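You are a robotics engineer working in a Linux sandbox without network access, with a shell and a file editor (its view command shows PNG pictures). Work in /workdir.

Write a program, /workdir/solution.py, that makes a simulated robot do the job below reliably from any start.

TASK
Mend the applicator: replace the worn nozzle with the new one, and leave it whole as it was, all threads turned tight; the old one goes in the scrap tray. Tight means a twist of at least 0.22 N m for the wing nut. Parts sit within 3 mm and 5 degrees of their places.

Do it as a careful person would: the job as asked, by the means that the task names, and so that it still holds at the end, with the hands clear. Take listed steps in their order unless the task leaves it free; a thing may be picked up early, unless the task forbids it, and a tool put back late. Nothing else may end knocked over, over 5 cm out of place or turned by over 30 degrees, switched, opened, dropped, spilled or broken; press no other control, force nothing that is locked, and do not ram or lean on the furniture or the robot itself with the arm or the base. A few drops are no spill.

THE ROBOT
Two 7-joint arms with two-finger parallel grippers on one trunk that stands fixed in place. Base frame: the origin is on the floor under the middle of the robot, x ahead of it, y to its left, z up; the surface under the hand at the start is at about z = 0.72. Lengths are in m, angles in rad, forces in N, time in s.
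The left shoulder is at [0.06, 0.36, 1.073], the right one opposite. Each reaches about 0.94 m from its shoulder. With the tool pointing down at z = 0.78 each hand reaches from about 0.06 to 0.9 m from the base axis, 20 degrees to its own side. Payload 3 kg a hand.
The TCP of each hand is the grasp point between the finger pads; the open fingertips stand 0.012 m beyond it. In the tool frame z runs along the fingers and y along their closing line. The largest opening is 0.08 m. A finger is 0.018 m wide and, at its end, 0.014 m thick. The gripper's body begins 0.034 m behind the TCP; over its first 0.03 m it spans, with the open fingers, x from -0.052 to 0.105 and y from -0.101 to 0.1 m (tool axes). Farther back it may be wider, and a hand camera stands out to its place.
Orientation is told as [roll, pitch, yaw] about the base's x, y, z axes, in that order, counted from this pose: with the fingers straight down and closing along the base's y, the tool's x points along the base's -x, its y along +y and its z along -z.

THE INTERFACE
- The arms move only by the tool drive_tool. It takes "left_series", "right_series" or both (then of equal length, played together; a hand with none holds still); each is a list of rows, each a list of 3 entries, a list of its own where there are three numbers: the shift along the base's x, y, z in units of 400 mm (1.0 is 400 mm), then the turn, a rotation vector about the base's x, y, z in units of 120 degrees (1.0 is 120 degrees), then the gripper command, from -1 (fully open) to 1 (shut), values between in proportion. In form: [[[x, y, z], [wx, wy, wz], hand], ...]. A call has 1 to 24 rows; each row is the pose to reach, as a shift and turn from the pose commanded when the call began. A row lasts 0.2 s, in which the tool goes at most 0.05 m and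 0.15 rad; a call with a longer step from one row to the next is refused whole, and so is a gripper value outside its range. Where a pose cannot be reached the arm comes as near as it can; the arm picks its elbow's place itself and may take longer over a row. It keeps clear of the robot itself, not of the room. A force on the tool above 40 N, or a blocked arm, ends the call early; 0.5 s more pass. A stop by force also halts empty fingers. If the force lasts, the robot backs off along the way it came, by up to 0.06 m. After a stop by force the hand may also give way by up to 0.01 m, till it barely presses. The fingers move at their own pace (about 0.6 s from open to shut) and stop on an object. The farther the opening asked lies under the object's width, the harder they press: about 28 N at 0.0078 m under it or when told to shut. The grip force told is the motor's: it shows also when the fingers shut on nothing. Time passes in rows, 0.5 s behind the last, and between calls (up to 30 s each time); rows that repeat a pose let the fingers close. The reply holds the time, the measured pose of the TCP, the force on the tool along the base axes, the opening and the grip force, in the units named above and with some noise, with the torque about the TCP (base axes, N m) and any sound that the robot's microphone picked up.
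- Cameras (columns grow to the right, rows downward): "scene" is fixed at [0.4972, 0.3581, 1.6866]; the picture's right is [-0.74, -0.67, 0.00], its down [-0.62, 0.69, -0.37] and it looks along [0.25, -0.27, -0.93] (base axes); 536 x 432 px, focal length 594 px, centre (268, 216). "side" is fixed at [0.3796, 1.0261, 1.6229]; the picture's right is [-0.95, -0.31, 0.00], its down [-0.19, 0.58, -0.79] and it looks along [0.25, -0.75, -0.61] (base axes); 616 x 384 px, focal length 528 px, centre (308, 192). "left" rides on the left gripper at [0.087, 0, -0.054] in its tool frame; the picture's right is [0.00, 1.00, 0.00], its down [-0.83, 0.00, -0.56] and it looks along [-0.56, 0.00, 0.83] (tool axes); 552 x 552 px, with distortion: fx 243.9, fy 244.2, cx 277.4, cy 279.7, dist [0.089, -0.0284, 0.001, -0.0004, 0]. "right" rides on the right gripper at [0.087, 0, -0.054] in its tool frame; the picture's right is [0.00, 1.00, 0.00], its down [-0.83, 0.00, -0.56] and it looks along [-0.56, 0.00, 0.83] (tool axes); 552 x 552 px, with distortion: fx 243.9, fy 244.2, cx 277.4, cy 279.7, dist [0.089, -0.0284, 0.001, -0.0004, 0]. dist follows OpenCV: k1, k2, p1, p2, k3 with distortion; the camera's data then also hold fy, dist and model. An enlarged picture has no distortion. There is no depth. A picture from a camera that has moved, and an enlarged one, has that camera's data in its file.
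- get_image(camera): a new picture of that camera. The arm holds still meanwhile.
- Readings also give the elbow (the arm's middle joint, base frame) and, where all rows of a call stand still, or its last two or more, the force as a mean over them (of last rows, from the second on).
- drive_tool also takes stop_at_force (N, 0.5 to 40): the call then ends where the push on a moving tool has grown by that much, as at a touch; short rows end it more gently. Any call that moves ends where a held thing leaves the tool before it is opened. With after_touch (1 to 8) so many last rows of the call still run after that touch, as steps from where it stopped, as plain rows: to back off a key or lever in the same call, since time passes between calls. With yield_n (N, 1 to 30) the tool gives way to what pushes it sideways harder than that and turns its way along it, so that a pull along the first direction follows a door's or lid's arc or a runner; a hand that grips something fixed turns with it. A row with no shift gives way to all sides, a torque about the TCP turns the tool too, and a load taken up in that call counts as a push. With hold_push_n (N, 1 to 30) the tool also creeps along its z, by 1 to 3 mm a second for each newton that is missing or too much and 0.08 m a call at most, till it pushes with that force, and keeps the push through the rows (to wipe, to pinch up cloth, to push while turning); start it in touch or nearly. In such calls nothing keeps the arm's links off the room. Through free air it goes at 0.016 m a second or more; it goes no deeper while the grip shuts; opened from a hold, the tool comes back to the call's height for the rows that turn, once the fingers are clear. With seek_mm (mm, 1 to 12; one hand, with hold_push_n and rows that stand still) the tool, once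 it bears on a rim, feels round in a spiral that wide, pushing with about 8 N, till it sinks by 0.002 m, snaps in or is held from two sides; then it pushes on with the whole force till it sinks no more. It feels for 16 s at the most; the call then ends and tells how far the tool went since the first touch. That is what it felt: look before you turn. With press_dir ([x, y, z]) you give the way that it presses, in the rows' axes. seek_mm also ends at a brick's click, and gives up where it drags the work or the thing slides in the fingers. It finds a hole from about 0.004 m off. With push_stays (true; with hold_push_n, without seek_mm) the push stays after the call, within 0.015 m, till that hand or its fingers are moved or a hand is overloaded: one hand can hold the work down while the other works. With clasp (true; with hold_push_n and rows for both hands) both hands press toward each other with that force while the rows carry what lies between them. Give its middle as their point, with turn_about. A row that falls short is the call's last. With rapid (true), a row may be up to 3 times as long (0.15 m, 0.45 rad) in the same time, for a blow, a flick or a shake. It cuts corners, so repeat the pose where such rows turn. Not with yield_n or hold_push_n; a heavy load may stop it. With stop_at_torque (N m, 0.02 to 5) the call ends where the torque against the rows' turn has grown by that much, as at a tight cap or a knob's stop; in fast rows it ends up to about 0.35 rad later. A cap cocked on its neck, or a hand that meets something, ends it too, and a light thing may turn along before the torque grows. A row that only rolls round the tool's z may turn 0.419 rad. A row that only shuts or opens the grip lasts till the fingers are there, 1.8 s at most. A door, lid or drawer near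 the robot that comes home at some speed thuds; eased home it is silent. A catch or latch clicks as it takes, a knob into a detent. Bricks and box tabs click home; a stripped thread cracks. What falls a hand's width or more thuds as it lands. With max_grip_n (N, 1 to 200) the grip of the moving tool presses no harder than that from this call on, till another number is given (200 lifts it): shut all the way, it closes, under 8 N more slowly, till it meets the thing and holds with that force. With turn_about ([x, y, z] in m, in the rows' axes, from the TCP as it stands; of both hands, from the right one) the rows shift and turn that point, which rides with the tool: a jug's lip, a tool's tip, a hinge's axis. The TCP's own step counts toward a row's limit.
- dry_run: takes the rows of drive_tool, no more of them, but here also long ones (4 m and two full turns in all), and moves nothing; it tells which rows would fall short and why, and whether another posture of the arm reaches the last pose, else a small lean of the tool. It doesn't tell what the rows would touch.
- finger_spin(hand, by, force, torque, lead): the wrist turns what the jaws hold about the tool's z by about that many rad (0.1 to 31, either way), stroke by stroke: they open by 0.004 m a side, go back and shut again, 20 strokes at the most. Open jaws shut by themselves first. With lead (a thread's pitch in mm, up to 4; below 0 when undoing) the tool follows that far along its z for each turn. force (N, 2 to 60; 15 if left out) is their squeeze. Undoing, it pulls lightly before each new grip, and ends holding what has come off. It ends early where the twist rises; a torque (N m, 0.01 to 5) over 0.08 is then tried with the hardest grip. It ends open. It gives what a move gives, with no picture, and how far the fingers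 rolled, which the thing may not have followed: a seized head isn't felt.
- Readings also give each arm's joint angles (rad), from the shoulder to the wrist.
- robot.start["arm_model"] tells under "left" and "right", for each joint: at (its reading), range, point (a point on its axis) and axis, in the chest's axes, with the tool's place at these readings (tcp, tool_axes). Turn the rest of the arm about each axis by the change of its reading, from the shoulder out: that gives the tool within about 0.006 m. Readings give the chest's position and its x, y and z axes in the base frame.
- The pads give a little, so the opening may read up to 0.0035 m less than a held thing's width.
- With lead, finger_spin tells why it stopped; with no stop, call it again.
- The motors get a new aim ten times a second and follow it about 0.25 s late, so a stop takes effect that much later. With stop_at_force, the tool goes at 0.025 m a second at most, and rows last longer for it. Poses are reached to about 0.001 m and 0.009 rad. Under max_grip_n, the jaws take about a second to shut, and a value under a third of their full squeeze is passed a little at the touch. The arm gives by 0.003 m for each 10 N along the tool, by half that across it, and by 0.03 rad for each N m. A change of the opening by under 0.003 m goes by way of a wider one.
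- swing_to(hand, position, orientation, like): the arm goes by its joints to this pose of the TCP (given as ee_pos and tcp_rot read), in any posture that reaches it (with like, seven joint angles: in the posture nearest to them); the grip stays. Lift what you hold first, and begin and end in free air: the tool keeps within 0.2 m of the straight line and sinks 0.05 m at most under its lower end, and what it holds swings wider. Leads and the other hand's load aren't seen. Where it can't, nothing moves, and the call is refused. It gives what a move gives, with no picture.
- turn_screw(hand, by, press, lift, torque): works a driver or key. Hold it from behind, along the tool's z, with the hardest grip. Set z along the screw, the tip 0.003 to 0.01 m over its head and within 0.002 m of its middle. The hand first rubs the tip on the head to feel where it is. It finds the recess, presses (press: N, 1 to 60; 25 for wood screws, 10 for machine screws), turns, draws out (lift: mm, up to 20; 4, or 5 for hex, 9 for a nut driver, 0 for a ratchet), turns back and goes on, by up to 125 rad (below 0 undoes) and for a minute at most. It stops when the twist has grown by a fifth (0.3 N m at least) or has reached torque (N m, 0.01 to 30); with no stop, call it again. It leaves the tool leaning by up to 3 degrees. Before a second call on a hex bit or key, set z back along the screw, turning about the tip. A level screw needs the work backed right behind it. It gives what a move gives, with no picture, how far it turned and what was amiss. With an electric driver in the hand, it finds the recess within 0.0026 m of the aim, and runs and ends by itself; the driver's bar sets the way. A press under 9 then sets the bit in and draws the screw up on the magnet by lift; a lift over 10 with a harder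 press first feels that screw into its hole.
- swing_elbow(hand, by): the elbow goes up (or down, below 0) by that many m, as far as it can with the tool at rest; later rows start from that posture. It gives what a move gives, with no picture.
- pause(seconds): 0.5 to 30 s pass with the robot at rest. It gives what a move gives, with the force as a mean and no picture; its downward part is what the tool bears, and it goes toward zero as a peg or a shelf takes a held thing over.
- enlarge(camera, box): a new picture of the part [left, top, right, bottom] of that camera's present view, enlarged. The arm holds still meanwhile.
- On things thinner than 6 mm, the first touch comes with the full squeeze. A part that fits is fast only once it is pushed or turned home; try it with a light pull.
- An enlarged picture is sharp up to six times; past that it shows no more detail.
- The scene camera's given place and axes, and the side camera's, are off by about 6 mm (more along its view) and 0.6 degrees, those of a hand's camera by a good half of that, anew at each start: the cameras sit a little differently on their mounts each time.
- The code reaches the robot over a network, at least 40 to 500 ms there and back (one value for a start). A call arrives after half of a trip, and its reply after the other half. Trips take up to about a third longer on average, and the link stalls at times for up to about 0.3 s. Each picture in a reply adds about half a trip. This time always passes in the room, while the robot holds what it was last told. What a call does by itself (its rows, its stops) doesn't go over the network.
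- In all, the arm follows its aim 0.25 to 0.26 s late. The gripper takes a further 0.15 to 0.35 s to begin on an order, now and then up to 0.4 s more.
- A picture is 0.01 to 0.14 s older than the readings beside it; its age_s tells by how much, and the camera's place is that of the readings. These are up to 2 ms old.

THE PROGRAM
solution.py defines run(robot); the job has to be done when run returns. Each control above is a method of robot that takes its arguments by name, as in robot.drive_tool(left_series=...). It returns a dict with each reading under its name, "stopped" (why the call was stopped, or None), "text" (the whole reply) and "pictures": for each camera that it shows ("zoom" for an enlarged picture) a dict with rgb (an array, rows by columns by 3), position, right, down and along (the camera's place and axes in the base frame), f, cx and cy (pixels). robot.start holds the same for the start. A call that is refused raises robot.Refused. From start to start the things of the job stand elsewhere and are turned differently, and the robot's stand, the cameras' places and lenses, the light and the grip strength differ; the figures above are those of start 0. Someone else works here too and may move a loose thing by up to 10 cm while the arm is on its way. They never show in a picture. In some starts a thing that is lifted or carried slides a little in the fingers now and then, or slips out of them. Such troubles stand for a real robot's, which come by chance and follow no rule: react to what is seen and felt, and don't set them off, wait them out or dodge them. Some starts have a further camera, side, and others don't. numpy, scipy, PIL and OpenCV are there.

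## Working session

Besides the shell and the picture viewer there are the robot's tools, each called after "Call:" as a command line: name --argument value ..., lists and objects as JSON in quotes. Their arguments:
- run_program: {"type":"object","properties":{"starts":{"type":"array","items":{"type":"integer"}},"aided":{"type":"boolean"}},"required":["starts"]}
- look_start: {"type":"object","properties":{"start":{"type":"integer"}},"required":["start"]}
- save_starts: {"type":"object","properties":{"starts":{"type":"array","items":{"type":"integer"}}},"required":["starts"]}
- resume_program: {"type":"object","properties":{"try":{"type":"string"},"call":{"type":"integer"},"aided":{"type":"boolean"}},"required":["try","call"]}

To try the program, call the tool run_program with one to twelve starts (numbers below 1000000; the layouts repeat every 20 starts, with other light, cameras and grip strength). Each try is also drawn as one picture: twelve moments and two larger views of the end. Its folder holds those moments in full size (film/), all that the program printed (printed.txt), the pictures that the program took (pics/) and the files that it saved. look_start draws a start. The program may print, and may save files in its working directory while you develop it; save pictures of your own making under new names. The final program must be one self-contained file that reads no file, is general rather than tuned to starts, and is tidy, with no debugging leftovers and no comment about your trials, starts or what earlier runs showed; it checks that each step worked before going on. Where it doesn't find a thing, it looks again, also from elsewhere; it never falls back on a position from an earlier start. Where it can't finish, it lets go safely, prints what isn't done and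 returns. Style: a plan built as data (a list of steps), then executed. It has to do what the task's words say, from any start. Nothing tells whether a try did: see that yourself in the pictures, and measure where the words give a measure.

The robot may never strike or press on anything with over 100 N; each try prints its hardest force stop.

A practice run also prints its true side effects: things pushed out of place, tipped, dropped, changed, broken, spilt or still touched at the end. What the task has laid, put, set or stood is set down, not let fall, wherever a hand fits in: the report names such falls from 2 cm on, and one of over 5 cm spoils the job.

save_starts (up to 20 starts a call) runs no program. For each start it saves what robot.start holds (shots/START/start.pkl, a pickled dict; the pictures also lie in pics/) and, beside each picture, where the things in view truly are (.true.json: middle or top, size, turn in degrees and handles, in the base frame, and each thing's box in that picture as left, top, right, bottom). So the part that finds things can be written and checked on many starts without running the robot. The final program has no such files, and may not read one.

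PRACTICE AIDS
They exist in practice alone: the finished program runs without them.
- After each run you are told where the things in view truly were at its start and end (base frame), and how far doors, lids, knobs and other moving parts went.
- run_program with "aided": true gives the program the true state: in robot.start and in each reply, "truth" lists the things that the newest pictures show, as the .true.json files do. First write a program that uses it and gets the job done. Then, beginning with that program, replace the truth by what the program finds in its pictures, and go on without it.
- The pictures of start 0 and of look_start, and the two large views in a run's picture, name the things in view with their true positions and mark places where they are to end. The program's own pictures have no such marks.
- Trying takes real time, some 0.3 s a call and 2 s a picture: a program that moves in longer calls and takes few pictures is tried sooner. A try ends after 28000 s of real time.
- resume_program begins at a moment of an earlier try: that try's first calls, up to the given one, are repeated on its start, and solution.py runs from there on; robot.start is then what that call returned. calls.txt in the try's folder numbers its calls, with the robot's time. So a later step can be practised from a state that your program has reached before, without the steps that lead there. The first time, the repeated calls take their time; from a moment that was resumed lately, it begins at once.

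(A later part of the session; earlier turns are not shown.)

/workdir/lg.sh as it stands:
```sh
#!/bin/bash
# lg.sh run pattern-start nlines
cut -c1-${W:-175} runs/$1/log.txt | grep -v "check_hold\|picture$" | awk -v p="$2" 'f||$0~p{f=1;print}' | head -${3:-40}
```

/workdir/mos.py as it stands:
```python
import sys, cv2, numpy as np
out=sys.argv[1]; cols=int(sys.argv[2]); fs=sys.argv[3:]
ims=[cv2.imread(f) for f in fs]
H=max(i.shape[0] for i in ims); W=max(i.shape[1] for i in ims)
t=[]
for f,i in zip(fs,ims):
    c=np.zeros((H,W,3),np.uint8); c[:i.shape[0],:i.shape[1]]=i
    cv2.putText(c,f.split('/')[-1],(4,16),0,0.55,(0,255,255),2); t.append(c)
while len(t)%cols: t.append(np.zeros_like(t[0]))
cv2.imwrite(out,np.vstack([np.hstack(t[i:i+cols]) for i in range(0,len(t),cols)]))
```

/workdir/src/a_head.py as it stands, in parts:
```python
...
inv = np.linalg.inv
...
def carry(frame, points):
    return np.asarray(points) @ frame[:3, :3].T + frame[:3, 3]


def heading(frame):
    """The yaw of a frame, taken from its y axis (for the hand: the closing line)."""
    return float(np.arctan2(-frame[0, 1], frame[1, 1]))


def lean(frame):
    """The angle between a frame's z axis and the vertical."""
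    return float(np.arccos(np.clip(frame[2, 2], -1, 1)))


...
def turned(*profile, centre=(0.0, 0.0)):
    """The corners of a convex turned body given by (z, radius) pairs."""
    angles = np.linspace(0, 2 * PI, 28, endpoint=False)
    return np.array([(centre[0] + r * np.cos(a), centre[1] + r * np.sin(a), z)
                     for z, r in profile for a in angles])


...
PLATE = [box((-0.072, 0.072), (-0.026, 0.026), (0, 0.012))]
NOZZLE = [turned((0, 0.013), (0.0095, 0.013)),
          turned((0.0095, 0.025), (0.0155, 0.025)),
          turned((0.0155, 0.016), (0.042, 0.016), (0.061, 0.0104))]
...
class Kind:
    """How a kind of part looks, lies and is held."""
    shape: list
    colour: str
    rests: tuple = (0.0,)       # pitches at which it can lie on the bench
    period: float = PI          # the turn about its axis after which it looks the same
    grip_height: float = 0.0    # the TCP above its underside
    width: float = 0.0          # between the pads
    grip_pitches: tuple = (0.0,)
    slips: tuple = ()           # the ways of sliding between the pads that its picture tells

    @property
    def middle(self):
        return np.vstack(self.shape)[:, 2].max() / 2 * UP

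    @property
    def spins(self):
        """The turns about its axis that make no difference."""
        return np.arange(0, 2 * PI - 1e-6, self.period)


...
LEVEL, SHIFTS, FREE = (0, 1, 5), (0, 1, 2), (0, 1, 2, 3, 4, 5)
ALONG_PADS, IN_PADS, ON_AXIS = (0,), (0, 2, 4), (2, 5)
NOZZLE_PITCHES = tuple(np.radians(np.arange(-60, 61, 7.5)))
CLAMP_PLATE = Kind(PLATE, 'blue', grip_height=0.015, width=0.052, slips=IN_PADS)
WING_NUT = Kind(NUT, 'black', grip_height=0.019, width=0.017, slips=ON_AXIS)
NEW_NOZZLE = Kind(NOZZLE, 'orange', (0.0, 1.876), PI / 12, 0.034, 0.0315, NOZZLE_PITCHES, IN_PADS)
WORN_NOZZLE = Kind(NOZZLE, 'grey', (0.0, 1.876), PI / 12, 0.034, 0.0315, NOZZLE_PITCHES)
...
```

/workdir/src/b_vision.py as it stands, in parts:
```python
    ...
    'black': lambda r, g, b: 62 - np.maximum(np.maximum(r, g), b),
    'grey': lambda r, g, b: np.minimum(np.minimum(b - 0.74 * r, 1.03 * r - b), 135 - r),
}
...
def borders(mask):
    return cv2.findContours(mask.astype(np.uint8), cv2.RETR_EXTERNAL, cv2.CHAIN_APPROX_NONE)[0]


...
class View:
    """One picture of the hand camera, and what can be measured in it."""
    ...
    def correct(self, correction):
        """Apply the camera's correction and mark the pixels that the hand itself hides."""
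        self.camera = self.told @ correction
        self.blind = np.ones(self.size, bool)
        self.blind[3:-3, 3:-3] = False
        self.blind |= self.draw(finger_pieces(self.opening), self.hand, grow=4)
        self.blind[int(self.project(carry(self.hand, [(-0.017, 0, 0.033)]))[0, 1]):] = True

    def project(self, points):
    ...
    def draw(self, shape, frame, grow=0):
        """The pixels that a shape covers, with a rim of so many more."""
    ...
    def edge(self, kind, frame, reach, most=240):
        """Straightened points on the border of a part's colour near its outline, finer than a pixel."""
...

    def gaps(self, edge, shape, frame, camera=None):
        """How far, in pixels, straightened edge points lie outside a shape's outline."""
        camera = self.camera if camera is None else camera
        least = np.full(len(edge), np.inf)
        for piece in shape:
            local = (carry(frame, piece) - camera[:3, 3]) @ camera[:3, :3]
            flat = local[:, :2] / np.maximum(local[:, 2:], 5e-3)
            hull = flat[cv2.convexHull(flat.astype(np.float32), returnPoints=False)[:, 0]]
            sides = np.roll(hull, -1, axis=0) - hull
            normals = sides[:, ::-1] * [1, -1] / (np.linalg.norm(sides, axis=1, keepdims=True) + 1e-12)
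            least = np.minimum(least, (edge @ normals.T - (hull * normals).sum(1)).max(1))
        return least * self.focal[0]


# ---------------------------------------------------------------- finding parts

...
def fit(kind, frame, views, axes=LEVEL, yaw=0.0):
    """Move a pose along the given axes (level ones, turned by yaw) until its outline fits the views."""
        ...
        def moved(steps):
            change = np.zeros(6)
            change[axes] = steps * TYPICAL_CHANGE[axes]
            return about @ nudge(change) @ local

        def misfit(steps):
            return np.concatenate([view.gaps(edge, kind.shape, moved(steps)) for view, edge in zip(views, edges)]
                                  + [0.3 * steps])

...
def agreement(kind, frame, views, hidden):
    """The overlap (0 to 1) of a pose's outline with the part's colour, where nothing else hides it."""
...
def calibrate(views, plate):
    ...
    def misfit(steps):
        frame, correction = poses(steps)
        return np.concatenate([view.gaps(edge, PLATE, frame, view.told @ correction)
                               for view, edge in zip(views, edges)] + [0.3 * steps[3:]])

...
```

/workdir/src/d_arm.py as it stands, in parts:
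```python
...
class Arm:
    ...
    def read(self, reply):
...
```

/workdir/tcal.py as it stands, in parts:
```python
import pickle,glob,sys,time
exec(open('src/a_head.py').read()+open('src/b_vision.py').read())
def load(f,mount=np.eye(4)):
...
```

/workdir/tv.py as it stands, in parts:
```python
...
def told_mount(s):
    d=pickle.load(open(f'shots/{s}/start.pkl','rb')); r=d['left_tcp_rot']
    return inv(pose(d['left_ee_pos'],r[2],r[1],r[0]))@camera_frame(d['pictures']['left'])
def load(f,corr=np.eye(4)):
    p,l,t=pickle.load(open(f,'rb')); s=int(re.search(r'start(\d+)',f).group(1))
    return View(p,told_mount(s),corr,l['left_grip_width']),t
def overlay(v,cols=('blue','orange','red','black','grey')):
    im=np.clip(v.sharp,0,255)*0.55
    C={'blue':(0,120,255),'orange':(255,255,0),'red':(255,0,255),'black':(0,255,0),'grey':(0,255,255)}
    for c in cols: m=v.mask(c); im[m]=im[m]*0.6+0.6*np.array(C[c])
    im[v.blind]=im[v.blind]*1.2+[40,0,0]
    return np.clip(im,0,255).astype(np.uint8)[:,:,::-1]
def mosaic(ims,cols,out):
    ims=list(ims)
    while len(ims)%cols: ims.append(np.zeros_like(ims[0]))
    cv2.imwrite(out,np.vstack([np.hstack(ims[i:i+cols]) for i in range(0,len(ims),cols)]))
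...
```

```bash
cd /workdir && W=200 ./lg.sh 013_start0 "fit the new" 48; grep -m3 "see_wings" runs/013_start0/log.txt; python - <<'E'
import json,glob
d=json.load(open(glob.glob('/workdir/shots/0/pics/*scene*.true.json')[0]))
for t in (d if isinstance(d,list) else d.get('things',d)): print({k:v for k,v in t.items() if k!='box'})
E
```

```text
[156 362s] ===== fit the new nozzle
[157 366s]   drive 9  [0.6143, 0.1408, 0.8094] [-0.002, 0.0, -0.321] F [-0.1, -0.6, 0.5] T -0.02 w 0.0535 
[158 366s] confirm True new nozzle at [0.6145 0.1422 0.7507] yaw -3.6 lean 0.0 | err [-0.5  0.2  0.7] true yaw -66.0 tilt 0 agree 0.97  
[159 368s]   drive 1  [0.6146, 0.1418, 0.7961] [-0.002, -0.002, -0.321] F [-0.6, -0.7, -0.7] T -0.01 w 0.0535 
[160 370s]   drive 9 {'stop_at_force': 5} [0.6141, 0.1427, 0.754] [-0.002, 0.0, -0.321] F [0.1, 0.3, 1.6] T 0.01 w 0.0535 
[161 372s]   drive 1  [0.6144, 0.1429, 0.7537] [-0.002, 0.0, -0.321] F [0.0, 0.1, 0.5] T 0.03 w 0.0309 
[163 374s]   drive 7 {'stop_at_force': 12} [0.6149, 0.1431, 0.7838] [-0.002, 0.0, -0.321] F [-1.0, 0.8, -1.3] T 0.01 w 0.0309 
[163 374s] take  new nozzle at [0.6153 0.143  0.7808] yaw -3.6 lean 0.0 | err [-0.7 -0.  -0.2] true yaw -66.0 tilt 0  inhand [  0.4   0.1 -33.5] 
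[164 377s]   drive 10  [0.7337, 0.2531, 0.8229] [0.002, 0.0, -0.779] F [0.3, -0.2, -0.1] T -0.03 w 0.0309 
[165 377s] check_grip  new nozzle at [0.7377 0.249  0.8119] yaw -30.3 lean 15.3 | err [ 3.7 -4.  -8.1] true yaw -92.0 tilt 0  inhand [ -2.    0.1 -40.2] 
[166 378s]   drive 3  [0.7278, 0.2573, 0.8269] [-0.002, -0.267, -0.78] F [-0.4, 0.6, -0.6] T -0.01 w 0.0309 
[167 381s]   drive 10 {'stop_at_force': 4} [0.7287, 0.256, 0.8122] [-0.002, -0.265, -0.78] F [0.1, -0.3, 1.0] T -0.01 w 0.0309 ['stopped in row 10 (left hand): the force on the tool changed by as much
[168 382s]   drive 1  [0.7287, 0.256, 0.8121] [-0.002, -0.265, -0.78] F [1.0, 0.4, -0.2] T -0.02 w 0.0482 
[168 382s] release  new nozzle at [0.7349 0.2499 0.8034] yaw -29.9 lean 0.1 | err [-1.1 -0.1  0.4] true yaw -93.0 tilt 0   
[169 384s]   drive 4  [0.7287, 0.2559, 0.8665] [-0.002, -0.265, -0.78] F [0.1, 0.6, -0.5] T -0.03 w 0.0482 
[170 384s] confirm True new nozzle at [0.7348 0.2515 0.8037] yaw -29.1 lean 0.0 | err [-1.2  1.5  0.7] true yaw -93.0 tilt 0 agree 0.99  
[170 384s] ===== fit the clamp plate
[171 388s]   drive 15  [0.6311, -0.1004, 0.7898] [0.002, -0.002, 0.005] F [0.9, -0.1, 0.2] T -0.01 w 0.0743 
[172 388s] confirm True clamp plate at [ 0.6303 -0.1     0.7262] yaw 0.1 lean 0.0 | err [0.3 1.  0.2] true yaw 0.0 tilt 0 agree 0.98  
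[173 389s]   drive 1  [0.6302, -0.0995, 0.7754] [0.0, -0.003, 0.005] F [1.0, -0.9, 0.8] T -0.01 w 0.0743 
[174 392s]   drive 8 {'stop_at_force': 5} [0.6305, -0.1009, 0.7353] [0.002, -0.002, -0.004] F [0.1, 0.7, -1.1] T 0.03 w 0.0743 
[175 394s]   drive 1  [0.6302, -0.1011, 0.7355] [0.0, -0.002, -0.004] F [-0.9, -0.4, -0.5] T -0.01 w 0.0518 
[177 396s]   drive 7 {'stop_at_force': 12} [0.6296, -0.1011, 0.7656] [0.0, -0.002, -0.004] F [-0.4, 0.5, -2.0] T 0.0 w 0.0518 
[177 396s] take  clamp plate at [ 0.6314 -0.1011  0.7563] yaw 0.1 lean 0.0 | err [ 2.4 -0.1  0.3] true yaw 0.0 tilt 0  inhand [  1.8   0.  -15.3] 
[178 400s]   drive 17  [0.7337, 0.2514, 0.8565] [0.0, -0.003, -1.578] F [-0.2, 0.1, -2.1] T -0.04 w 0.0518 
[179 400s] check_grip  clamp plate at [0.7331 0.2507 0.8487] yaw -90.0 lean 0.9 | err [-0.9 -1.3  1.7] true yaw -90.0 tilt 0  inhand [  1.1   0.  -13.9] 
[180 402s]   drive 2  [0.7345, 0.2508, 0.8531] [0.0, -0.016, -1.578] F [0.1, -0.5, -1.6] T 0.01 w 0.0518 
[181 405s]   drive 14 {'stop_at_force': 4} [0.734, 0.2521, 0.83] [0.0, -0.016, -1.578] F [-0.5, 0.1, -2.1] T -0.01 w 0.0518 ['stopped in row 14 (left hand): the force on the tool changed by as much as
[182 412s]   drive 3 {'hold_push_n': 6, 'seek_mm': 5} [0.7357, 0.2489, 0.8036] [-0.005, -0.021, -1.573] F [0.7, -0.7, -2.1] T 0.0 w 0.0518 ['the left tool went since the first touch: [0.0012, -0.003, 
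[183 413s]   drive 1  [0.7358, 0.2489, 0.8038] [-0.005, -0.021, -1.573] F [-0.1, 0.2, 1.0] T -0.02 w 0.0686 
[183 413s] release  clamp plate at [0.7357 0.2475 0.7958] yaw -89.8 lean 0.3 | err [-0.3 -1.5  1.8] true yaw -90.0 tilt 0   
[184 414s]   drive 4  [0.7361, 0.249, 0.8578] [-0.005, -0.021, -1.573] F [0.2, -0.4, 0.5] T 0.01 w 0.0686 
[185 414s] confirm True clamp plate at [0.7357 0.2487 0.7942] yaw -90.0 lean 0.0 | err [-0.3 -0.3  0.2] true yaw -90.0 tilt 0 agree 1.00  
[185 414s] ===== start the left nut on its stud
[186 419s]   drive 17  [0.6108, 0.2998, 0.7944] [-0.002, -0.009, 0.005] F [0.1, -0.1, 0.4] T 0.0 w 0.0387 
[187 419s] confirm True left nut at [0.6104 0.3    0.733 ] yaw -0.6 lean 0.0 | err [-0.6  1.  -0. ] true yaw -1.0 tilt 0 agree 0.81  
[188 420s]   drive 1  [0.61, 0.3001, 0.7791] [-0.005, -0.003, -0.011] F [0.6, -0.2, 0.7] T -0.01 w 0.0387 
[189 423s]   drive 8 {'stop_at_force': 5} [0.6112, 0.3009, 0.7388] [-0.005, -0.003, -0.011] F [0.4, -0.3, 0.2] T -0.01 w 0.0387 
[190 424s]   drive 1  [0.6103, 0.3007, 0.7389] [-0.002, 0.0, -0.009] F [0.6, 0.0, 0.2] T 0.0 w 0.0174 
[192 427s]   drive 7 {'stop_at_force': 12} [0.6101, 0.2997, 0.7697] [-0.002, 0.0, -0.009] F [-0.8, -0.2, -0.6] T 0.02 w 0.0174 
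[192 427s] take  left nut at [0.6115 0.2997 0.7638] yaw -0.6 lean 0.0 | err [ 0.5 -0.3 -0.2] true yaw -1.0 tilt 0  inhand [  1.4   0.  -18.7] 
[193 431s]   drive 17  [0.736, 0.3047, 0.8396] [0.0, -0.003, 1.588] F [-0.2, 0.3, -0.6] T 0.02 w 0.0174 
[194 431s] check_grip  left nut at [0.7365 0.3066 0.8342] yaw 93.4 lean 0.3 | err [0.5 1.6 0.2] true yaw 91.0 tilt 0  inhand [  1.4   0.  -18.3] 
[195 432s]   drive 2  [0.735, 0.3042, 0.8363] [0.0, -0.002, 1.555] F [-0.1, 0.1, 0.3] T 0.03 w 0.0174 
[196 435s]   drive 8 {'stop_at_force': 4} [0.735, 0.305, 0.8263] [-0.002, -0.004, 1.555] F [0.2, 1.0, 0.1] T 0.04 w 0.0174 ['stopped in row 8 (left hand): the force on the tool changed by as much as w
[197 436s]   drive 1  [0.735, 0.3036, 0.8263] [0.0, -0.004, 1.555] F [0.5, -0.9, 0.5] T 0.0 w 0.0343 
[197 436s] release  left nut at [0.735  0.3064 0.8207] yaw 91.4 lean 0.2 | err [0.  0.4 0.7] true yaw 88.0 tilt 0   
[198 438s]   drive 6  [0.735, 0.3054, 0.828] [-0.004, 0.003, 1.595] F [5.0, -0.1, 0.3] T 0.01 w 0.0176 
[26 40s] see_wings  left nut at [0.735  0.3063 0.8129] yaw 90.0 lean 0.0 | err [ 0.   0.3 -0. ] true yaw -90.0 tilt 0   
[26 40s] see_wings  right nut at [0.735  0.1943 0.8129] yaw 90.0 lean 0.0 | err [-0.   0.3 -0. ] true yaw -90.0 tilt 0   
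[29 57s] see_wings  left nut at [0.735  0.3063 0.8129] yaw 90.0 lean 0.0 | err [ 0.   0.3 -0. ] true yaw -90.0 tilt 0   
{'name': 'new nozzle', 'centre': [0.615, 0.142, 0.75], 'size': [0.05, 0.05, 0.061], 'yaw': -66.0, 'tilt': 0, 'foot_top_z': [0.72, 0.781]}
{'name': 'clamp plate', 'centre': [0.735, 0.25, 0.794], 'size': [0.144, 0.052, 0.012], 'yaw': -90.0, 'tilt': 0, 'foot_top_z': [0.788, 0.8]}
{'name': 'wing nut', 'centre': [0.735, 0.306, 0.813], 'size': [0.038, 0.018, 0.026], 'yaw': -90.0, 'tilt': 0, 'foot_top_z': [0.8, 0.826]}
{'name': 'wing nut', 'centre': [0.735, 0.194, 0.813], 'size': [0.038, 0.018, 0.026], 'yaw': -90.0, 'tilt': 0, 'foot_top_z': [0.8, 0.826]}
{'name': 'worn nozzle', 'centre': [0.735, 0.25, 0.803], 'size': [0.05, 0.05, 0.061], 'yaw': -90.0, 'tilt': 0, 'foot_top_z': [0.773, 0.834]}
{'name': 'scrap', 'top': [0.768, 0.086, 0.724], 'size': [0.114, 0.124], 'yaw': 143.0}
{'name': 'green plug', 'centre': [0.621, 0.395, 0.727], 'size': [0.014, 0.014, 0.054], 'yaw': 1.0, 'tilt': 90, 'foot_top_z': [0.719, 0.735]}
{'name': 'blue plug', 'centre': [0.657, 0.455, 0.727], 'size': [0.014, 0.014, 0.054], 'yaw': 1.0, 'tilt': 90, 'foot_top_z': [0.719, 0.735]}
{'name': 'red plug', 'centre': [0.693, 0.395, 0.727], 'size': [0.014, 0.014, 0.054], 'yaw': 1.0, 'tilt': 90, 'foot_top_z': [0.719, 0.735]}
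{'name': 'white plug', 'centre': [0.729, 0.455, 0.727], 'size': [0.014, 0.014, 0.054], 'yaw': 1.0, 'tilt': 90, 'foot_top_z': [0.719, 0.735]}
```

```bash
cd /workdir && python mos.py /tmp/m.png 3 runs/013_start0/v162.jpg runs/013_start0/v165.jpg runs/013_start0/v179.jpg runs/013_start0/v194.jpg runs/013_start13/v151.jpg runs/013_start13/v157.jpg; ls runs/013_start0/pics | head -5
```

```text
000_left.json
000_left.png
000_right.json
000_right.png
000_scene.json
```

View /tmp/m.png

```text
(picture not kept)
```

```bash
cd /workdir && cat >> tv.py <<'E'
def vload(f):
    d=pickle.load(open(f+'.pkl','rb')); p=dict(d['pic']); p['rgb']=cv2.imread(f+'.jpg')[:,:,::-1].copy()
    return View(p,d['mount'],d['corr'],d['opening']),d
def outline(v,im,shape,frame,col):
    cv2.drawContours(im,borders(v.draw(shape,frame)),-1,col,1); return im
def crop(im,box_,k=3):
    l,t,r,b=box_; return cv2.resize(np.ascontiguousarray(im[t:b,l:r]),None,fx=k,fy=k,interpolation=cv2.INTER_NEAREST)
E
cat > t1.py <<'E'
exec(open('tv.py').read())
ims=[]
for f,kind,name in (('runs/013_start0/v165',NEW_NOZZLE,'new nozzle'),('runs/013_start0/v179',CLAMP_PLATE,'clamp plate')):
    v,d=vload(f); before=v.hand@inv(d['grip'])
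    im=np.ascontiguousarray(overlay(v,(kind.colour,)))
    fr=fit(kind,before,[v],IN_PADS,heading(v.hand))
    outline(v,im,kind.shape,before,(0,255,0)); outline(v,im,kind.shape,fr,(0,0,255))
    for reach in (16,7):
        e=v.edge(kind,before,reach); print(len(e),[np.round(np.percentile(v.gaps(e,kind.shape,x),[5,25,50,75,95]),2) for x in (before,fr)])
    ims.append(crop(im,(150,160,410,500)))
v,d=vload('runs/013_start13/v157'); im=np.ascontiguousarray(overlay(v,('grey','red'))); outline(v,im,NOZZLE,d['parts']['worn nozzle'],(0,255,0)); ims.append(crop(im,(150,160,410,500)))
print(v.rgb[265:330:8,275].round())
mosaic(ims,3,'/tmp/m.png')
E
python t1.py
```

```text
216 [array([-21.  ,  -2.36,  -0.91,   0.05,   0.73]), array([-1.4 , -0.43,  0.3 ,  3.84,  7.96])]
216 [array([-21.  ,  -2.36,  -0.91,   0.05,   0.73]), array([-1.4 , -0.43,  0.3 ,  3.84,  7.96])]
228 [array([-1.19, -0.24,  0.03,  2.44,  5.14]), array([-4.9 , -0.66, -0.04,  0.41,  2.59])]
217 [array([-1.2 , -0.25, -0.03,  1.29,  4.07]), array([-4.97, -0.74, -0.05,  0.29,  0.98])]
[[ 56.  46.  38.]
 [ 75.  63.  54.]
 [ 76.  62.  54.]
 [ 88.  71.  63.]
 [ 87.  73.  64.]
 [ 91.  76.  68.]
 [ 87.  77.  66.]
 [ 95.  83.  74.]
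 [109. 102.  95.]]
```

View /tmp/m.png

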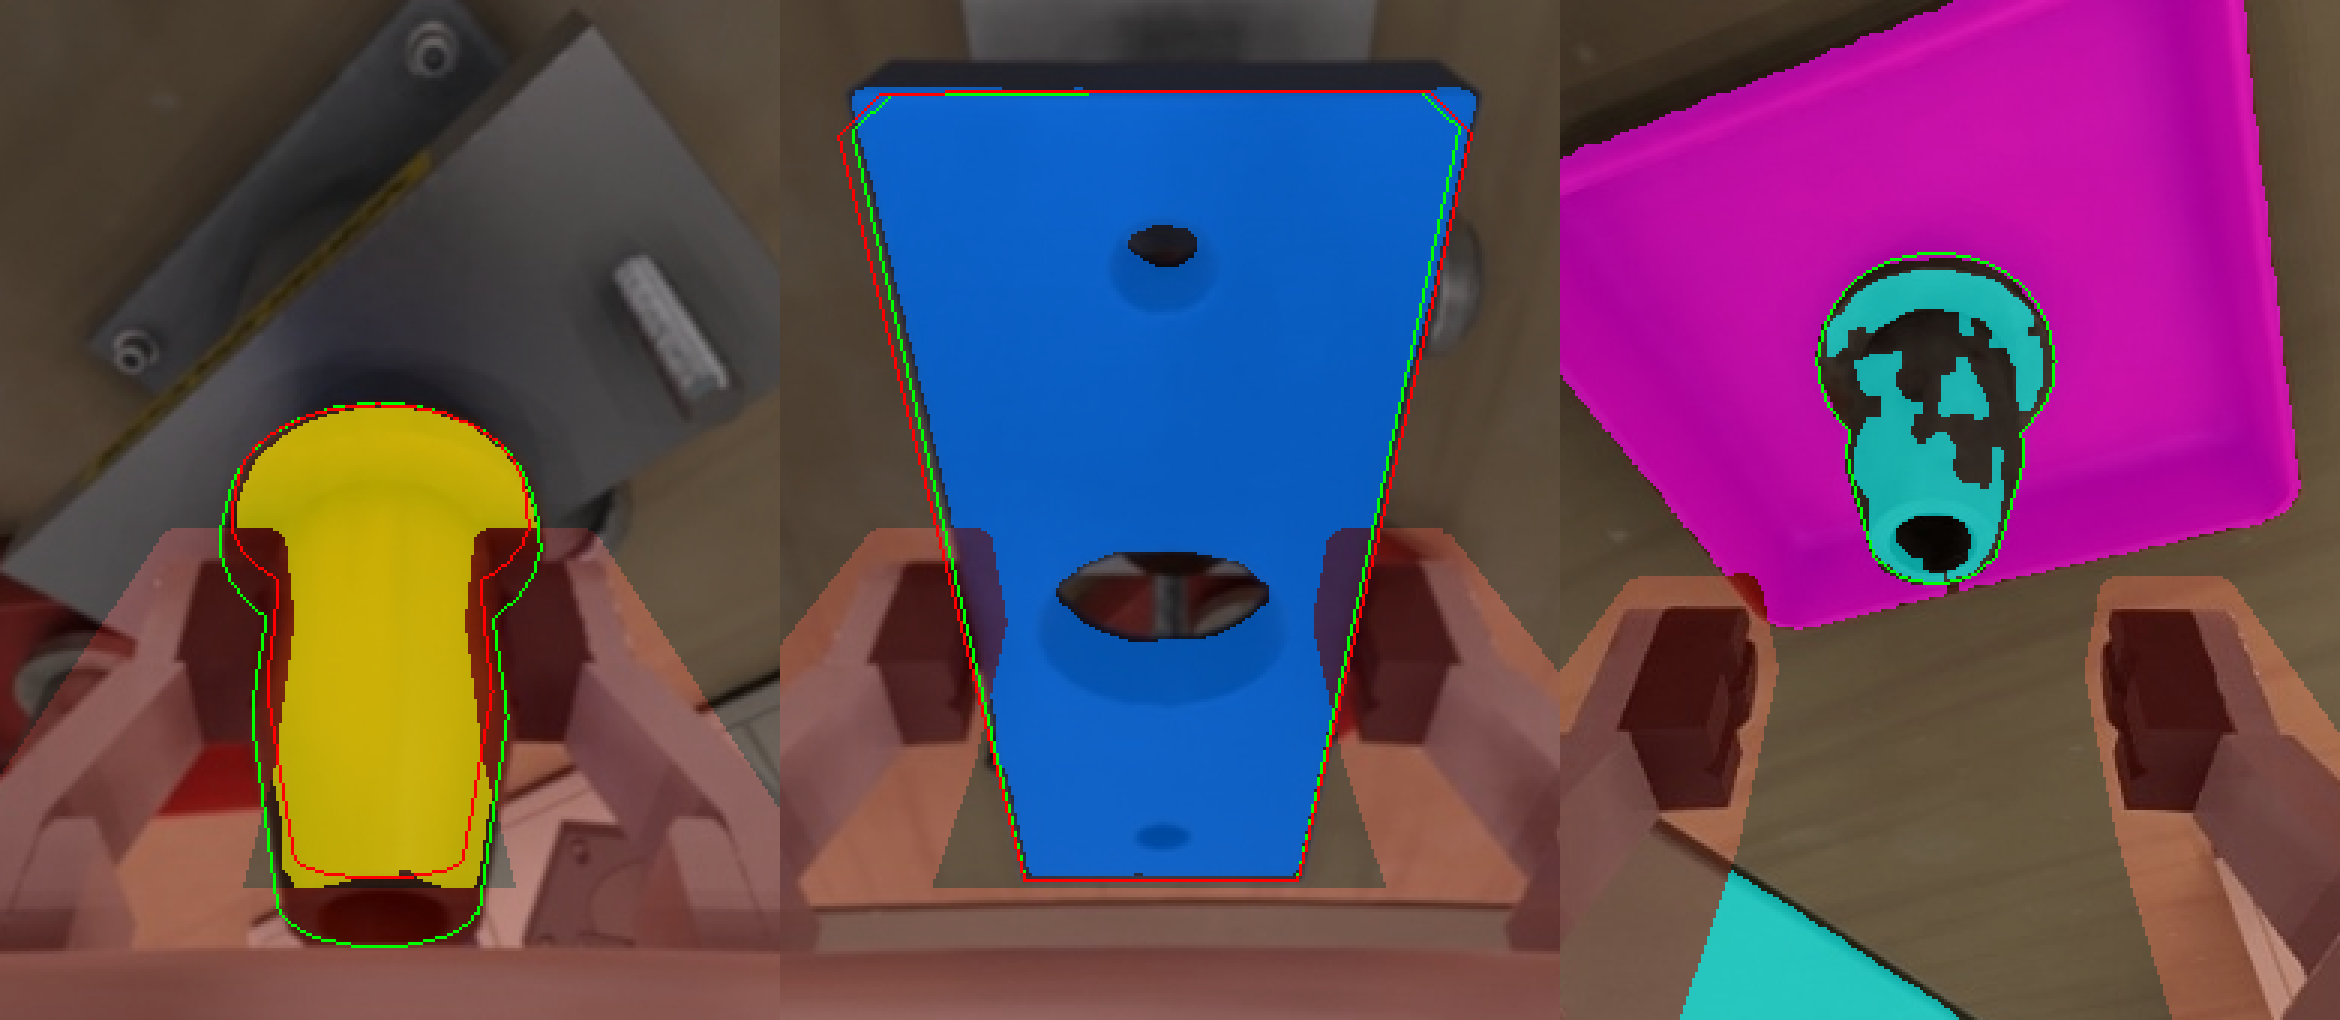

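```bash
cd /workdir && ls runs/008_start0 | head -30 | tr '\n' ' '; cat tmap.py | head -40; cat > t2.py <<'E'
exec(open('tv.py').read())
for s in range(20):
    fs=sorted(glob.glob(f'runs/008_start{s}/*.pkl')) or sorted(glob.glob(f'runs/009_start{s}/*.pkl'))
    T=[]
    for f in fs:
        try: v,t=load(f)
        except Exception as e: continue
        tint=np.log((v.rgb[...,::2]+4)/(v.rgb[...,1:2]+4))[~v.blind][::20]
        ok=(tint[:,0]-tint[:,1]>0.3)&(tint[:,0]<0.45)
        T.append([*np.median(tint[ok],0),ok.mean()])
    if T: T=np.array(T); print(s,len(T),np.median(T,0).round(3),(T.max(0)-T.min(0))[:2].round(3),T[:,2].min().round(2))
E
python t2.py; grep -oh "stopped in row[^']*" runs/01*/log.txt runs/01*/printed.txt | sed 's/[0-9]\+/N/g' | sort | uniq -c
```

```text
from tv import *
ims=[];ws=[]
for R in sorted(glob.glob('runs/008*')):
    t0=time.time()
    L=[load(f'{R}/s{i}.pkl') for i in range(10)]; vs=[v for v,t in L]
    T={x['name']:x for v,t in L for x in t}
    no=[np.zeros(v.size,bool) for v in vs]
    P,sc=locate(CLAMP_PLATE,vs[:2],no,[0.788]); t1=time.time()
    P=pose(P[:3,3],wrap(heading(P)+PI/2,PI)-PI/2)
    P2,M=calibrate([vs[i] for i in (0,1,3,4,5,8,9)],P)
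    for v in vs: v.correct(M)
    solids=[(BODY+STUDS+PLATE,P2),(NOZZLE,shifted(P2,UP*NOZZLE_SEAT))]+[(NUT,P2@pose((s*STUD_SPAN,0,NUT_SEAT))) for s in (-1,1)]
    hid=[np.any([v.draw(s,f,2) for s,f in solids],axis=0) for v in vs]
    t2=time.time()
    N,sn=locate(NEW_NOZZLE,vs,hid,[0.72]); t3=time.time(); Tr,st=locate(SCRAP_TRAY,vs,hid,[0.72]); t4=time.time()
    solids+=[(NOZZLE,N),(TRAY,Tr)]
    B=Bench([vs[i] for i in (0,1,2,3,4,5,8,9)],0.72,solids); t5=time.time()
    print(R,'plate',np.round((P[:2,3]-T['clamp plate']['centre'][:2])*1e3,1),round(sc,2),np.round((P2[:2,3]-T['clamp plate']['centre'][:2])*1e3,1),'noz',np.round((N[:3,3]-T['new nozzle']['centre'])*1e3,1),round(sn,2),'tray',np.round((Tr[:2,3]-T['scrap']['top'][:2])*1e3,1),round(np.degrees(wrap(heading(Tr)-np.radians(T['scrap']['yaw']),PI))),round(st,2),np.round(np.diff([t0,t1,t2,t3,t4,t5]),1))
    ims.append(mapim(B.painted(B.ground,solids)))
    w=Bench.wood_masks(vs)[3]; im=np.clip(vs[3].sharp,0,255); im[w]=im[w]*0.5+[0,100,0]; ws.append(im.astype(np.uint8)[:,:,::-1])
mosaic(ims,3,'view/m1.png'); mosaic(ws,3,'view/m2.png')
1 12 [ 0.157 -0.256  0.48 ] [0.009 0.01 ] 0.36
8 12 [ 0.172 -0.339  0.575] [0.033 0.01 ] 0.38
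10 12 [ 0.214 -0.289  0.568] [0.071 0.044] 0.35
13 12 [ 0.169 -0.299  0.527] [0.024 0.023] 0.33
15 12 [ 0.202 -0.273  0.45 ] [0.016 0.009] 0.33
16 12 [ 0.151 -0.253  0.526] [0.026 0.036] 0.35
      1 stopped in row N (left hand): it sank and bears again, or is held from two sides; the commanded pose is now th
     16 stopped in row N (left hand): the force on the tool changed by as much as was asked; the commanded pose now l
      3 stopped in row N (left hand): the force on the tool changed by as much as was asked; the commanded pose now li
      1 stopped in row N (left hand): the force on the tool passed its limit at N N (the readings are from after the
      3 stopped in row N (left hand): the force on the tool passed its limit at N N (the readings are from after the 
      8 stopped in row N (left hand): the force on the tool passed its limit at N N (the readings are from after the stop); the commanded pose is now the measured one)
     84 stopped in row N (left hand): the torque grew by the amount asked; the commanded pose is now the measured onels: cannot access 'runs/008_start0': No such file or directory
```

```bash
cd /workdir && python - <<'E'
import re
def sub(f,a,b,n=1):
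    s=open(f).read(); assert s.count(a)>=1,(f,a); open(f,'w').write(s.replace(a,b) if n==0 else s.replace(a,b,n))
A,B,C,D,E_,F=['src/'+x for x in ('a_head.py','b_vision.py','c_bench.py','d_arm.py','e_job.py','f_steps.py')]
# creases
sub(A,"""    slips: tuple = ()           # the ways of sliding between the pads that its picture tells
""","""    slips: tuple = ()           # the ways of sliding between the pads that its picture tells
    creases: tuple = ()         # faces at whose rim the colour ends when the next face is in shade
""")
sub(A,"CLAMP_PLATE = Kind(PLATE, 'blue', grip_height=0.015, width=0.052, slips=IN_PADS)",
"""NOZZLE_CREASES = (turned((0.0155, 0.025)), turned((0.061, 0.0104)))
CLAMP_PLATE = Kind(PLATE, 'blue', grip_height=0.015, width=0.052, slips=IN_PADS, creases=(PLATE[0][1::2],))""")
sub(A,"0.0315, NOZZLE_PITCHES, IN_PADS)","0.0315, NOZZLE_PITCHES, IN_PADS, NOZZLE_CREASES)")
sub(B,"""    'grey': lambda r, g, b: np.minimum(np.minimum(b - 0.74 * r, 1.03 * r - b), 135 - r),""",
"""    'grey': lambda r, g, b: np.minimum(np.minimum(b - 0.66 * r, 1.03 * r - np.maximum(g, b)), 120 - r),""")
sub(B,"[(-0.017, 0, 0.033)]","[(-0.0255, 0, 0.033)]")
s=open(B).read()
i=s.index("    def gaps(self"); j=s.index("# ---------------------------------------------------------------- finding parts")
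s=s[:i]+'''    def gaps(self, edge, kind, frame, camera=None):
        """How far, in pixels, straightened edge points lie from a part's outline or nearest crease."""
        camera = self.camera if camera is None else camera

        def outside(piece):
            local = (carry(frame, piece) - camera[:3, 3]) @ camera[:3, :3]
            flat = local[:, :2] / np.maximum(local[:, 2:], 5e-3)
            hull = flat[cv2.convexHull(flat.astype(np.float32), returnPoints=False)[:, 0]]
            sides = np.roll(hull, -1, axis=0) - hull
            normals = sides[:, ::-1] * [1, -1] / (np.linalg.norm(sides, axis=1, keepdims=True) + 1e-12)
            return (edge @ normals.T - (hull * normals).sum(1)).max(1)

        gaps = np.min([outside(piece) for piece in kind.shape], axis=0)
        for other in map(outside, kind.creases):
            gaps = np.where(np.abs(other) < np.abs(gaps), other, gaps)
        return gaps * self.focal[0]


'''+s[j:]
s=s.replace("view.gaps(edge, kind.shape, moved(steps))","view.gaps(edge, kind, moved(steps))").replace("view.gaps(edge, PLATE, frame,","view.gaps(edge, CLAMP_PLATE, frame,")
open(B,'w').write(s)
E
cat > t1.py <<'E'
exec(open('tv.py').read())
ims=[]
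for f,kind,name,ax in (('runs/013_start0/v162',NEW_NOZZLE,'new nozzle',ALONG_PADS),('runs/013_start0/v162',NEW_NOZZLE,'new nozzle',IN_PADS),('runs/013_start0/v165',NEW_NOZZLE,'new nozzle',IN_PADS),
   ('runs/013_start0/v176',CLAMP_PLATE,'clamp plate',ALONG_PADS),('runs/013_start0/v176',CLAMP_PLATE,'clamp plate',IN_PADS),('runs/013_start0/v179',CLAMP_PLATE,'clamp plate',IN_PADS),
   ('runs/013_start0/v135',CLAMP_PLATE,'clamp plate',IN_PADS),('runs/013_start0/v138',CLAMP_PLATE,'clamp plate',IN_PADS),('runs/013_start13/v157',WORN_NOZZLE,'worn nozzle',LEVEL),('runs/013_start0/v156',WORN_NOZZLE,'worn nozzle',LEVEL)):
    v,d=vload(f); before=d['parts'][name]
    t=[x for x in d['truth'] if x['name']==name][0]
    im=np.ascontiguousarray(overlay(v,(kind.colour,)))
    fr=fit(kind,before,[v],ax,heading(v.hand))
    outline(v,im,kind.shape,before,(0,255,0)); outline(v,im,kind.shape,fr,(0,0,255))
    print(f,name,ax,[((v.hand[:3,:3].T@(carry(x,kind.middle)-t['centre']))*1000).round(1).tolist()+[round(np.degrees(lean(x)),1)] for x in (before,fr)],round(agreement(kind,fr,[v],[np.zeros(v.size,bool)]),2))
    ims.append(crop(im,(150,160,410,500),2))
mosaic(ims,5,'/tmp/m.png')
E
python t1.py
```

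```text
runs/013_start0/v162 new nozzle (0,) [[-0.5, -0.3, -0.3, np.float64(0.0)], [-0.3, -0.3, -0.3, np.float64(0.0)]] 0.98
runs/013_start0/v162 new nozzle (0, 2, 4) [[-0.5, -0.3, -0.3, np.float64(0.0)], [1.1, -0.3, -2.0, np.float64(2.9)]] 0.98
runs/013_start0/v165 new nozzle (0, 2, 4) [[0.1, -0.1, -0.1, np.float64(0.2)], [1.8, -0.1, -2.5, np.float64(2.6)]] 0.97
runs/013_start0/v176 clamp plate (0,) [[0.2, -0.1, 0.2, np.float64(0.0)], [-1.2, -0.1, 0.2, np.float64(0.0)]] 0.92
runs/013_start0/v176 clamp plate (0, 2, 4) [[0.2, -0.1, 0.2, np.float64(0.0)], [-0.8, -0.1, -0.8, np.float64(0.5)]] 0.93
runs/013_start0/v179 clamp plate (0, 2, 4) [[2.5, -0.3, 0.2, np.float64(0.1)], [1.6, -0.3, 1.1, np.float64(0.0)]] 0.97
runs/013_start0/v135 clamp plate (0, 2, 4) [[2.1, -0.0, 0.2, np.float64(0.0)], [1.6, -0.0, 0.9, np.float64(0.3)]] 0.77
runs/013_start0/v138 clamp plate (0, 2, 4) [[1.3, -0.3, 0.0, np.float64(0.1)], [1.5, -0.3, 1.9, np.float64(0.2)]] 0.95
runs/013_start13/v157 worn nozzle (0, 1, 5) [[-0.8, -0.1, 0.9, np.float64(0.0)], [1.6, -0.3, 0.9, np.float64(0.0)]] 0.9
runs/013_start0/v156 worn nozzle (0, 1, 5) [[-0.7, -0.6, 0.7, np.float64(0.0)], [1.0, 0.1, 0.7, np.float64(0.0)]] 0.92
```

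View /tmp/m.png

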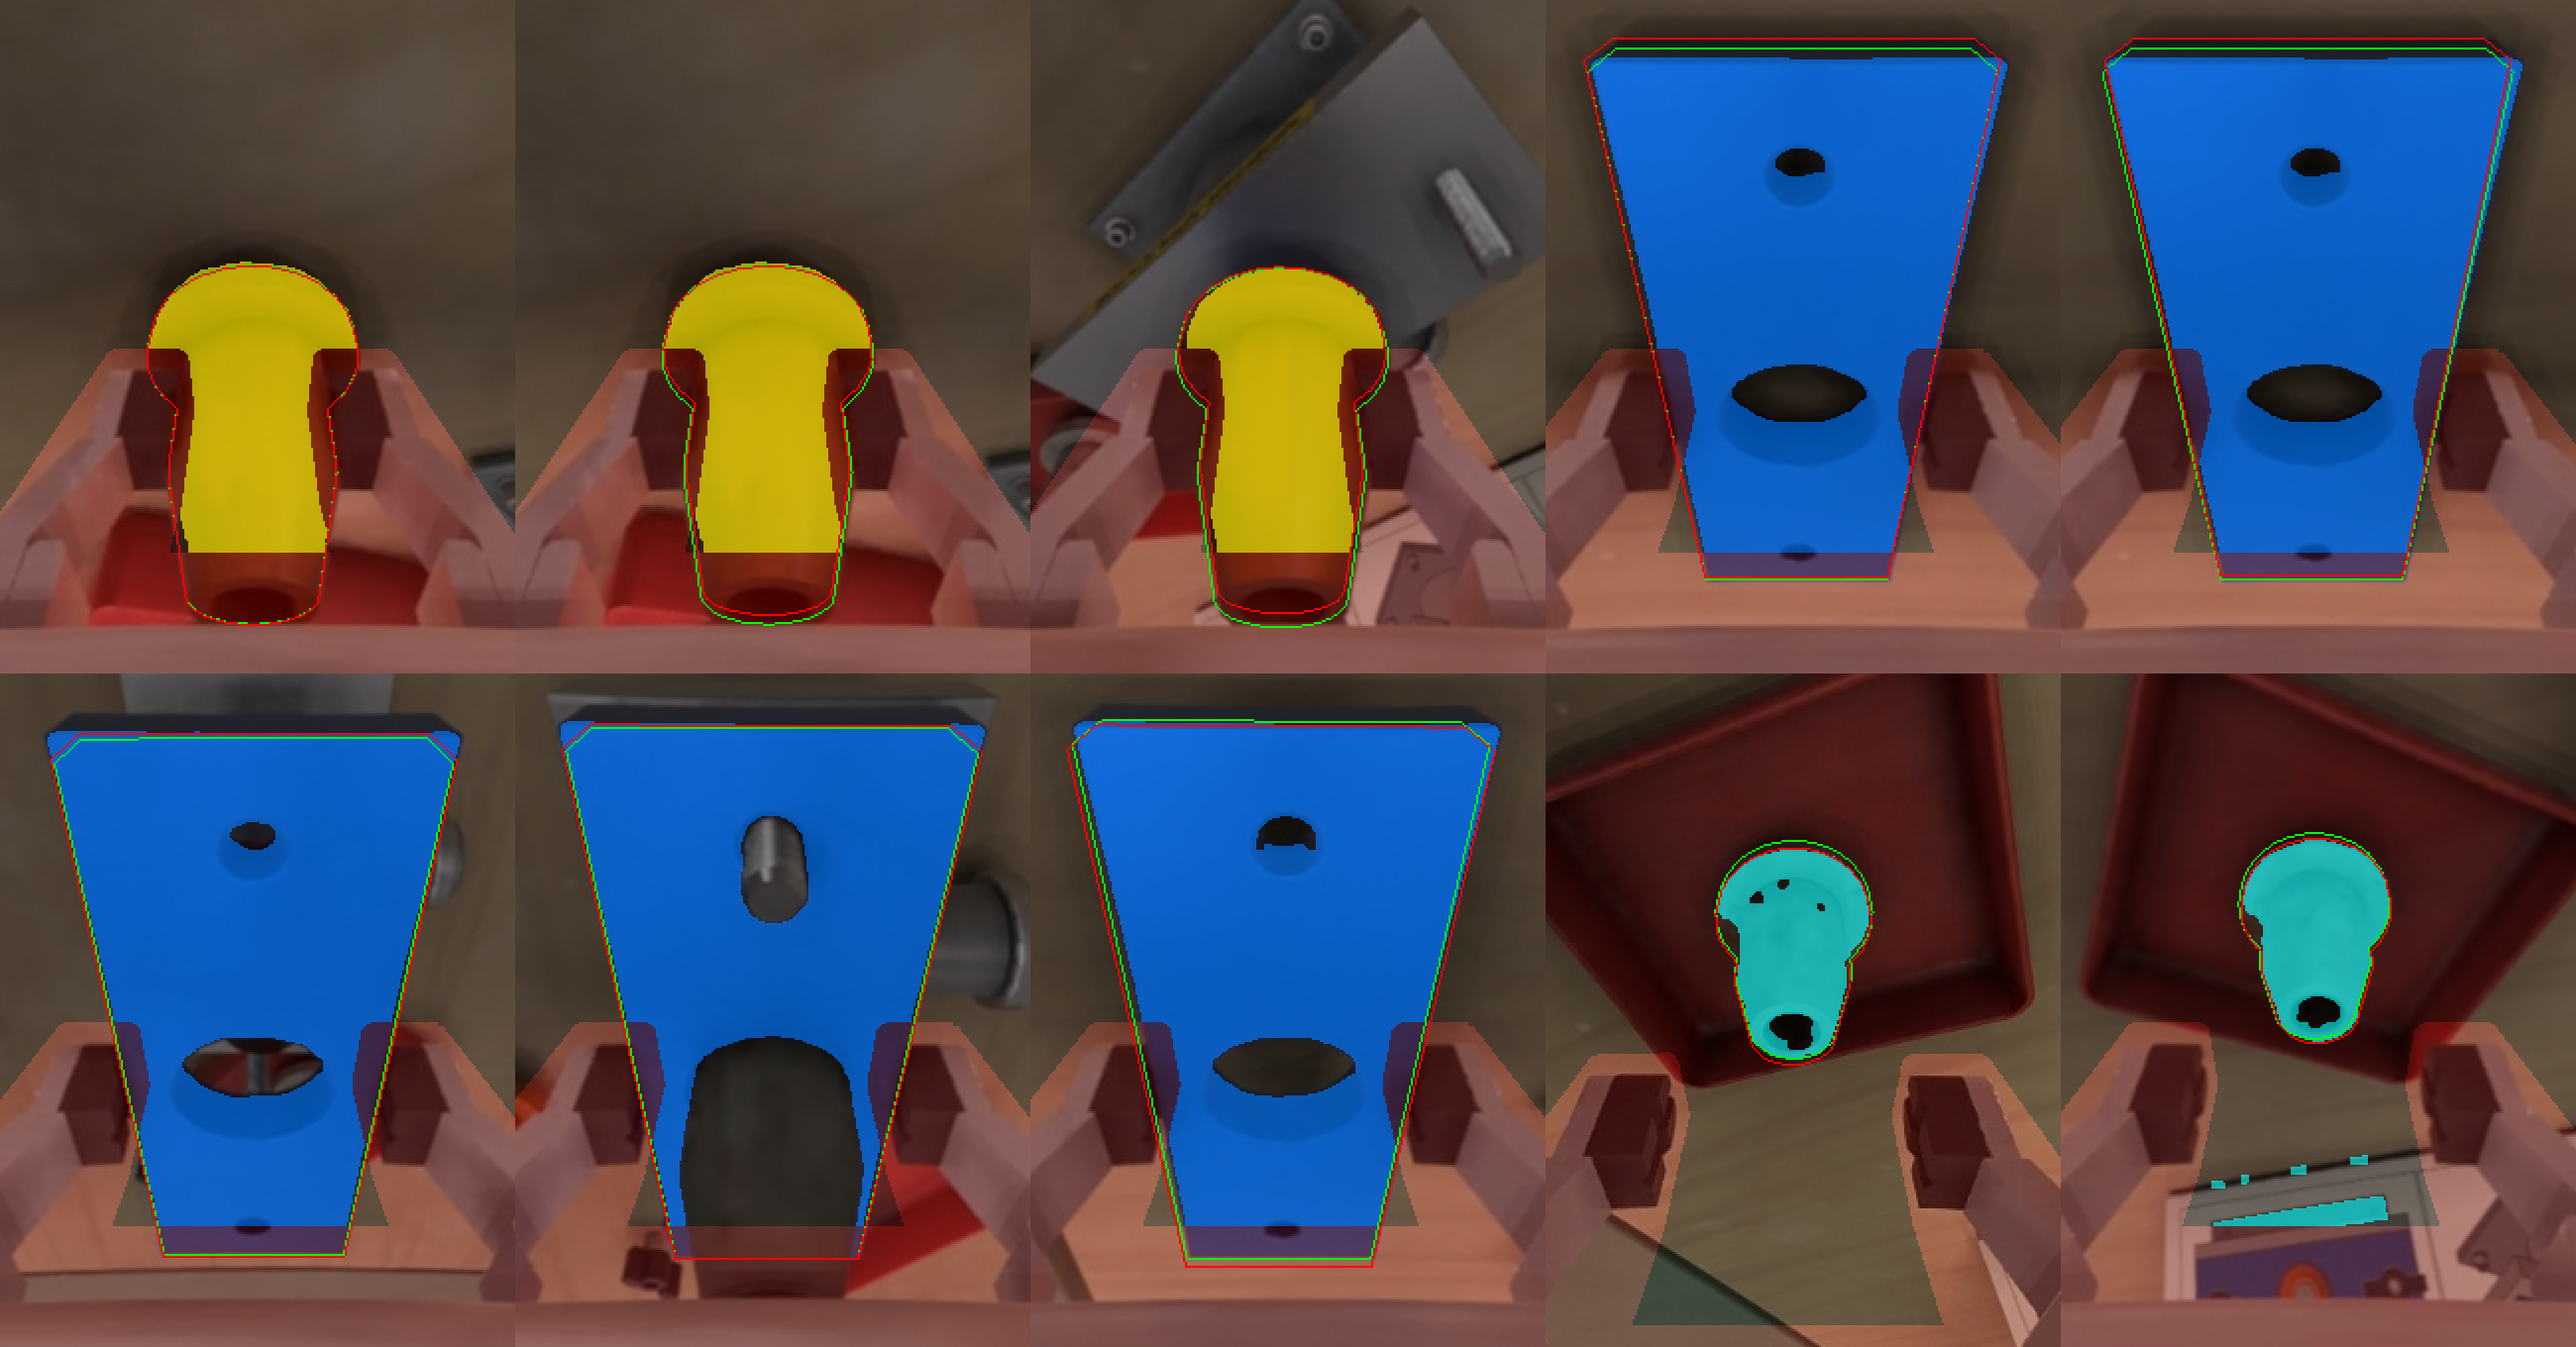

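```bash
cd /workdir && cat > ed.py <<'E'
A,B,C,D,E_,F,Z=['src/'+x for x in ('a_head.py','b_vision.py','c_bench.py','d_arm.py','e_job.py','f_steps.py','z_dev.py')]
def sub(f,a,b):
    s=open(f).read(); assert s.count(a)==1,(f,s.count(a),a); open(f,'w').write(s.replace(a,b))
def span(f,a,z,b):
    s=open(f).read(); assert s.count(a)==1,(f,s.count(a),a); i=s.index(a); j=s.index(z,i+len(a)); open(f,'w').write(s[:i]+b+s[j:])
E
cat > t2.py <<'E'
exec(open('tv.py').read())
for f in ('runs/013_start0/v162','runs/013_start13/v157'):
    v,d=vload(f)
    g=v.rgb[455:495,276].sum(1); print(455+np.argmax(np.abs(np.diff(g))), [(x,z,round(v.project(carry(v.hand,[(x,0,z)]))[0,1])) for x,z in ((-0.017,0.033),(-0.010,0.033),(-0.031,0.034),(-0.031,0.040),(-0.031,0.0425),(-0.031,0.044))])
for s in range(20):
    d=pickle.load(open(f'shots/{s}/start.pkl','rb')); p=d['pictures']['left']; g=cv2.GaussianBlur(p['rgb'].astype(np.float32),(0,0),1)[440:520,240:312]
    v=View(p,told_mount(s),np.eye(4),0.08)
    print(s,440+np.argmax(np.abs(np.diff(g,axis=0)).sum((1,2))),round(v.project(carry(v.hand,[(-0.031,0,0.0425)]))[0,1]),end=' | ')
E
python t2.py
```

```text
474 [(-0.017, 0.033, 457), (-0.01, 0.033, 469), (-0.031, 0.034, 433), (-0.031, 0.04, 467), (-0.031, 0.0425, 483), (-0.031, 0.044, 494)]
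491 [(-0.017, 0.033, 504), (-0.01, 0.033, 514), (-0.031, 0.034, 486), (-0.031, 0.04, 533), (-0.031, 0.0425, 556), (-0.031, 0.044, 571)]
0 475 545 | 1 500 549 | 2 503 545 | 3 503 548 | 4 506 548 | 5 507 550 | 6 517 553 | 7 488 548 | 8 493 549 | 9 506 550 | 10 501 549 | 11 451 550 | 12 487 548 | 13 466 546 | 14 476 553 | 15 466 549 | 16 497 550 | 17 474 546 | 18 490 549 | 19 508 549 | 
```

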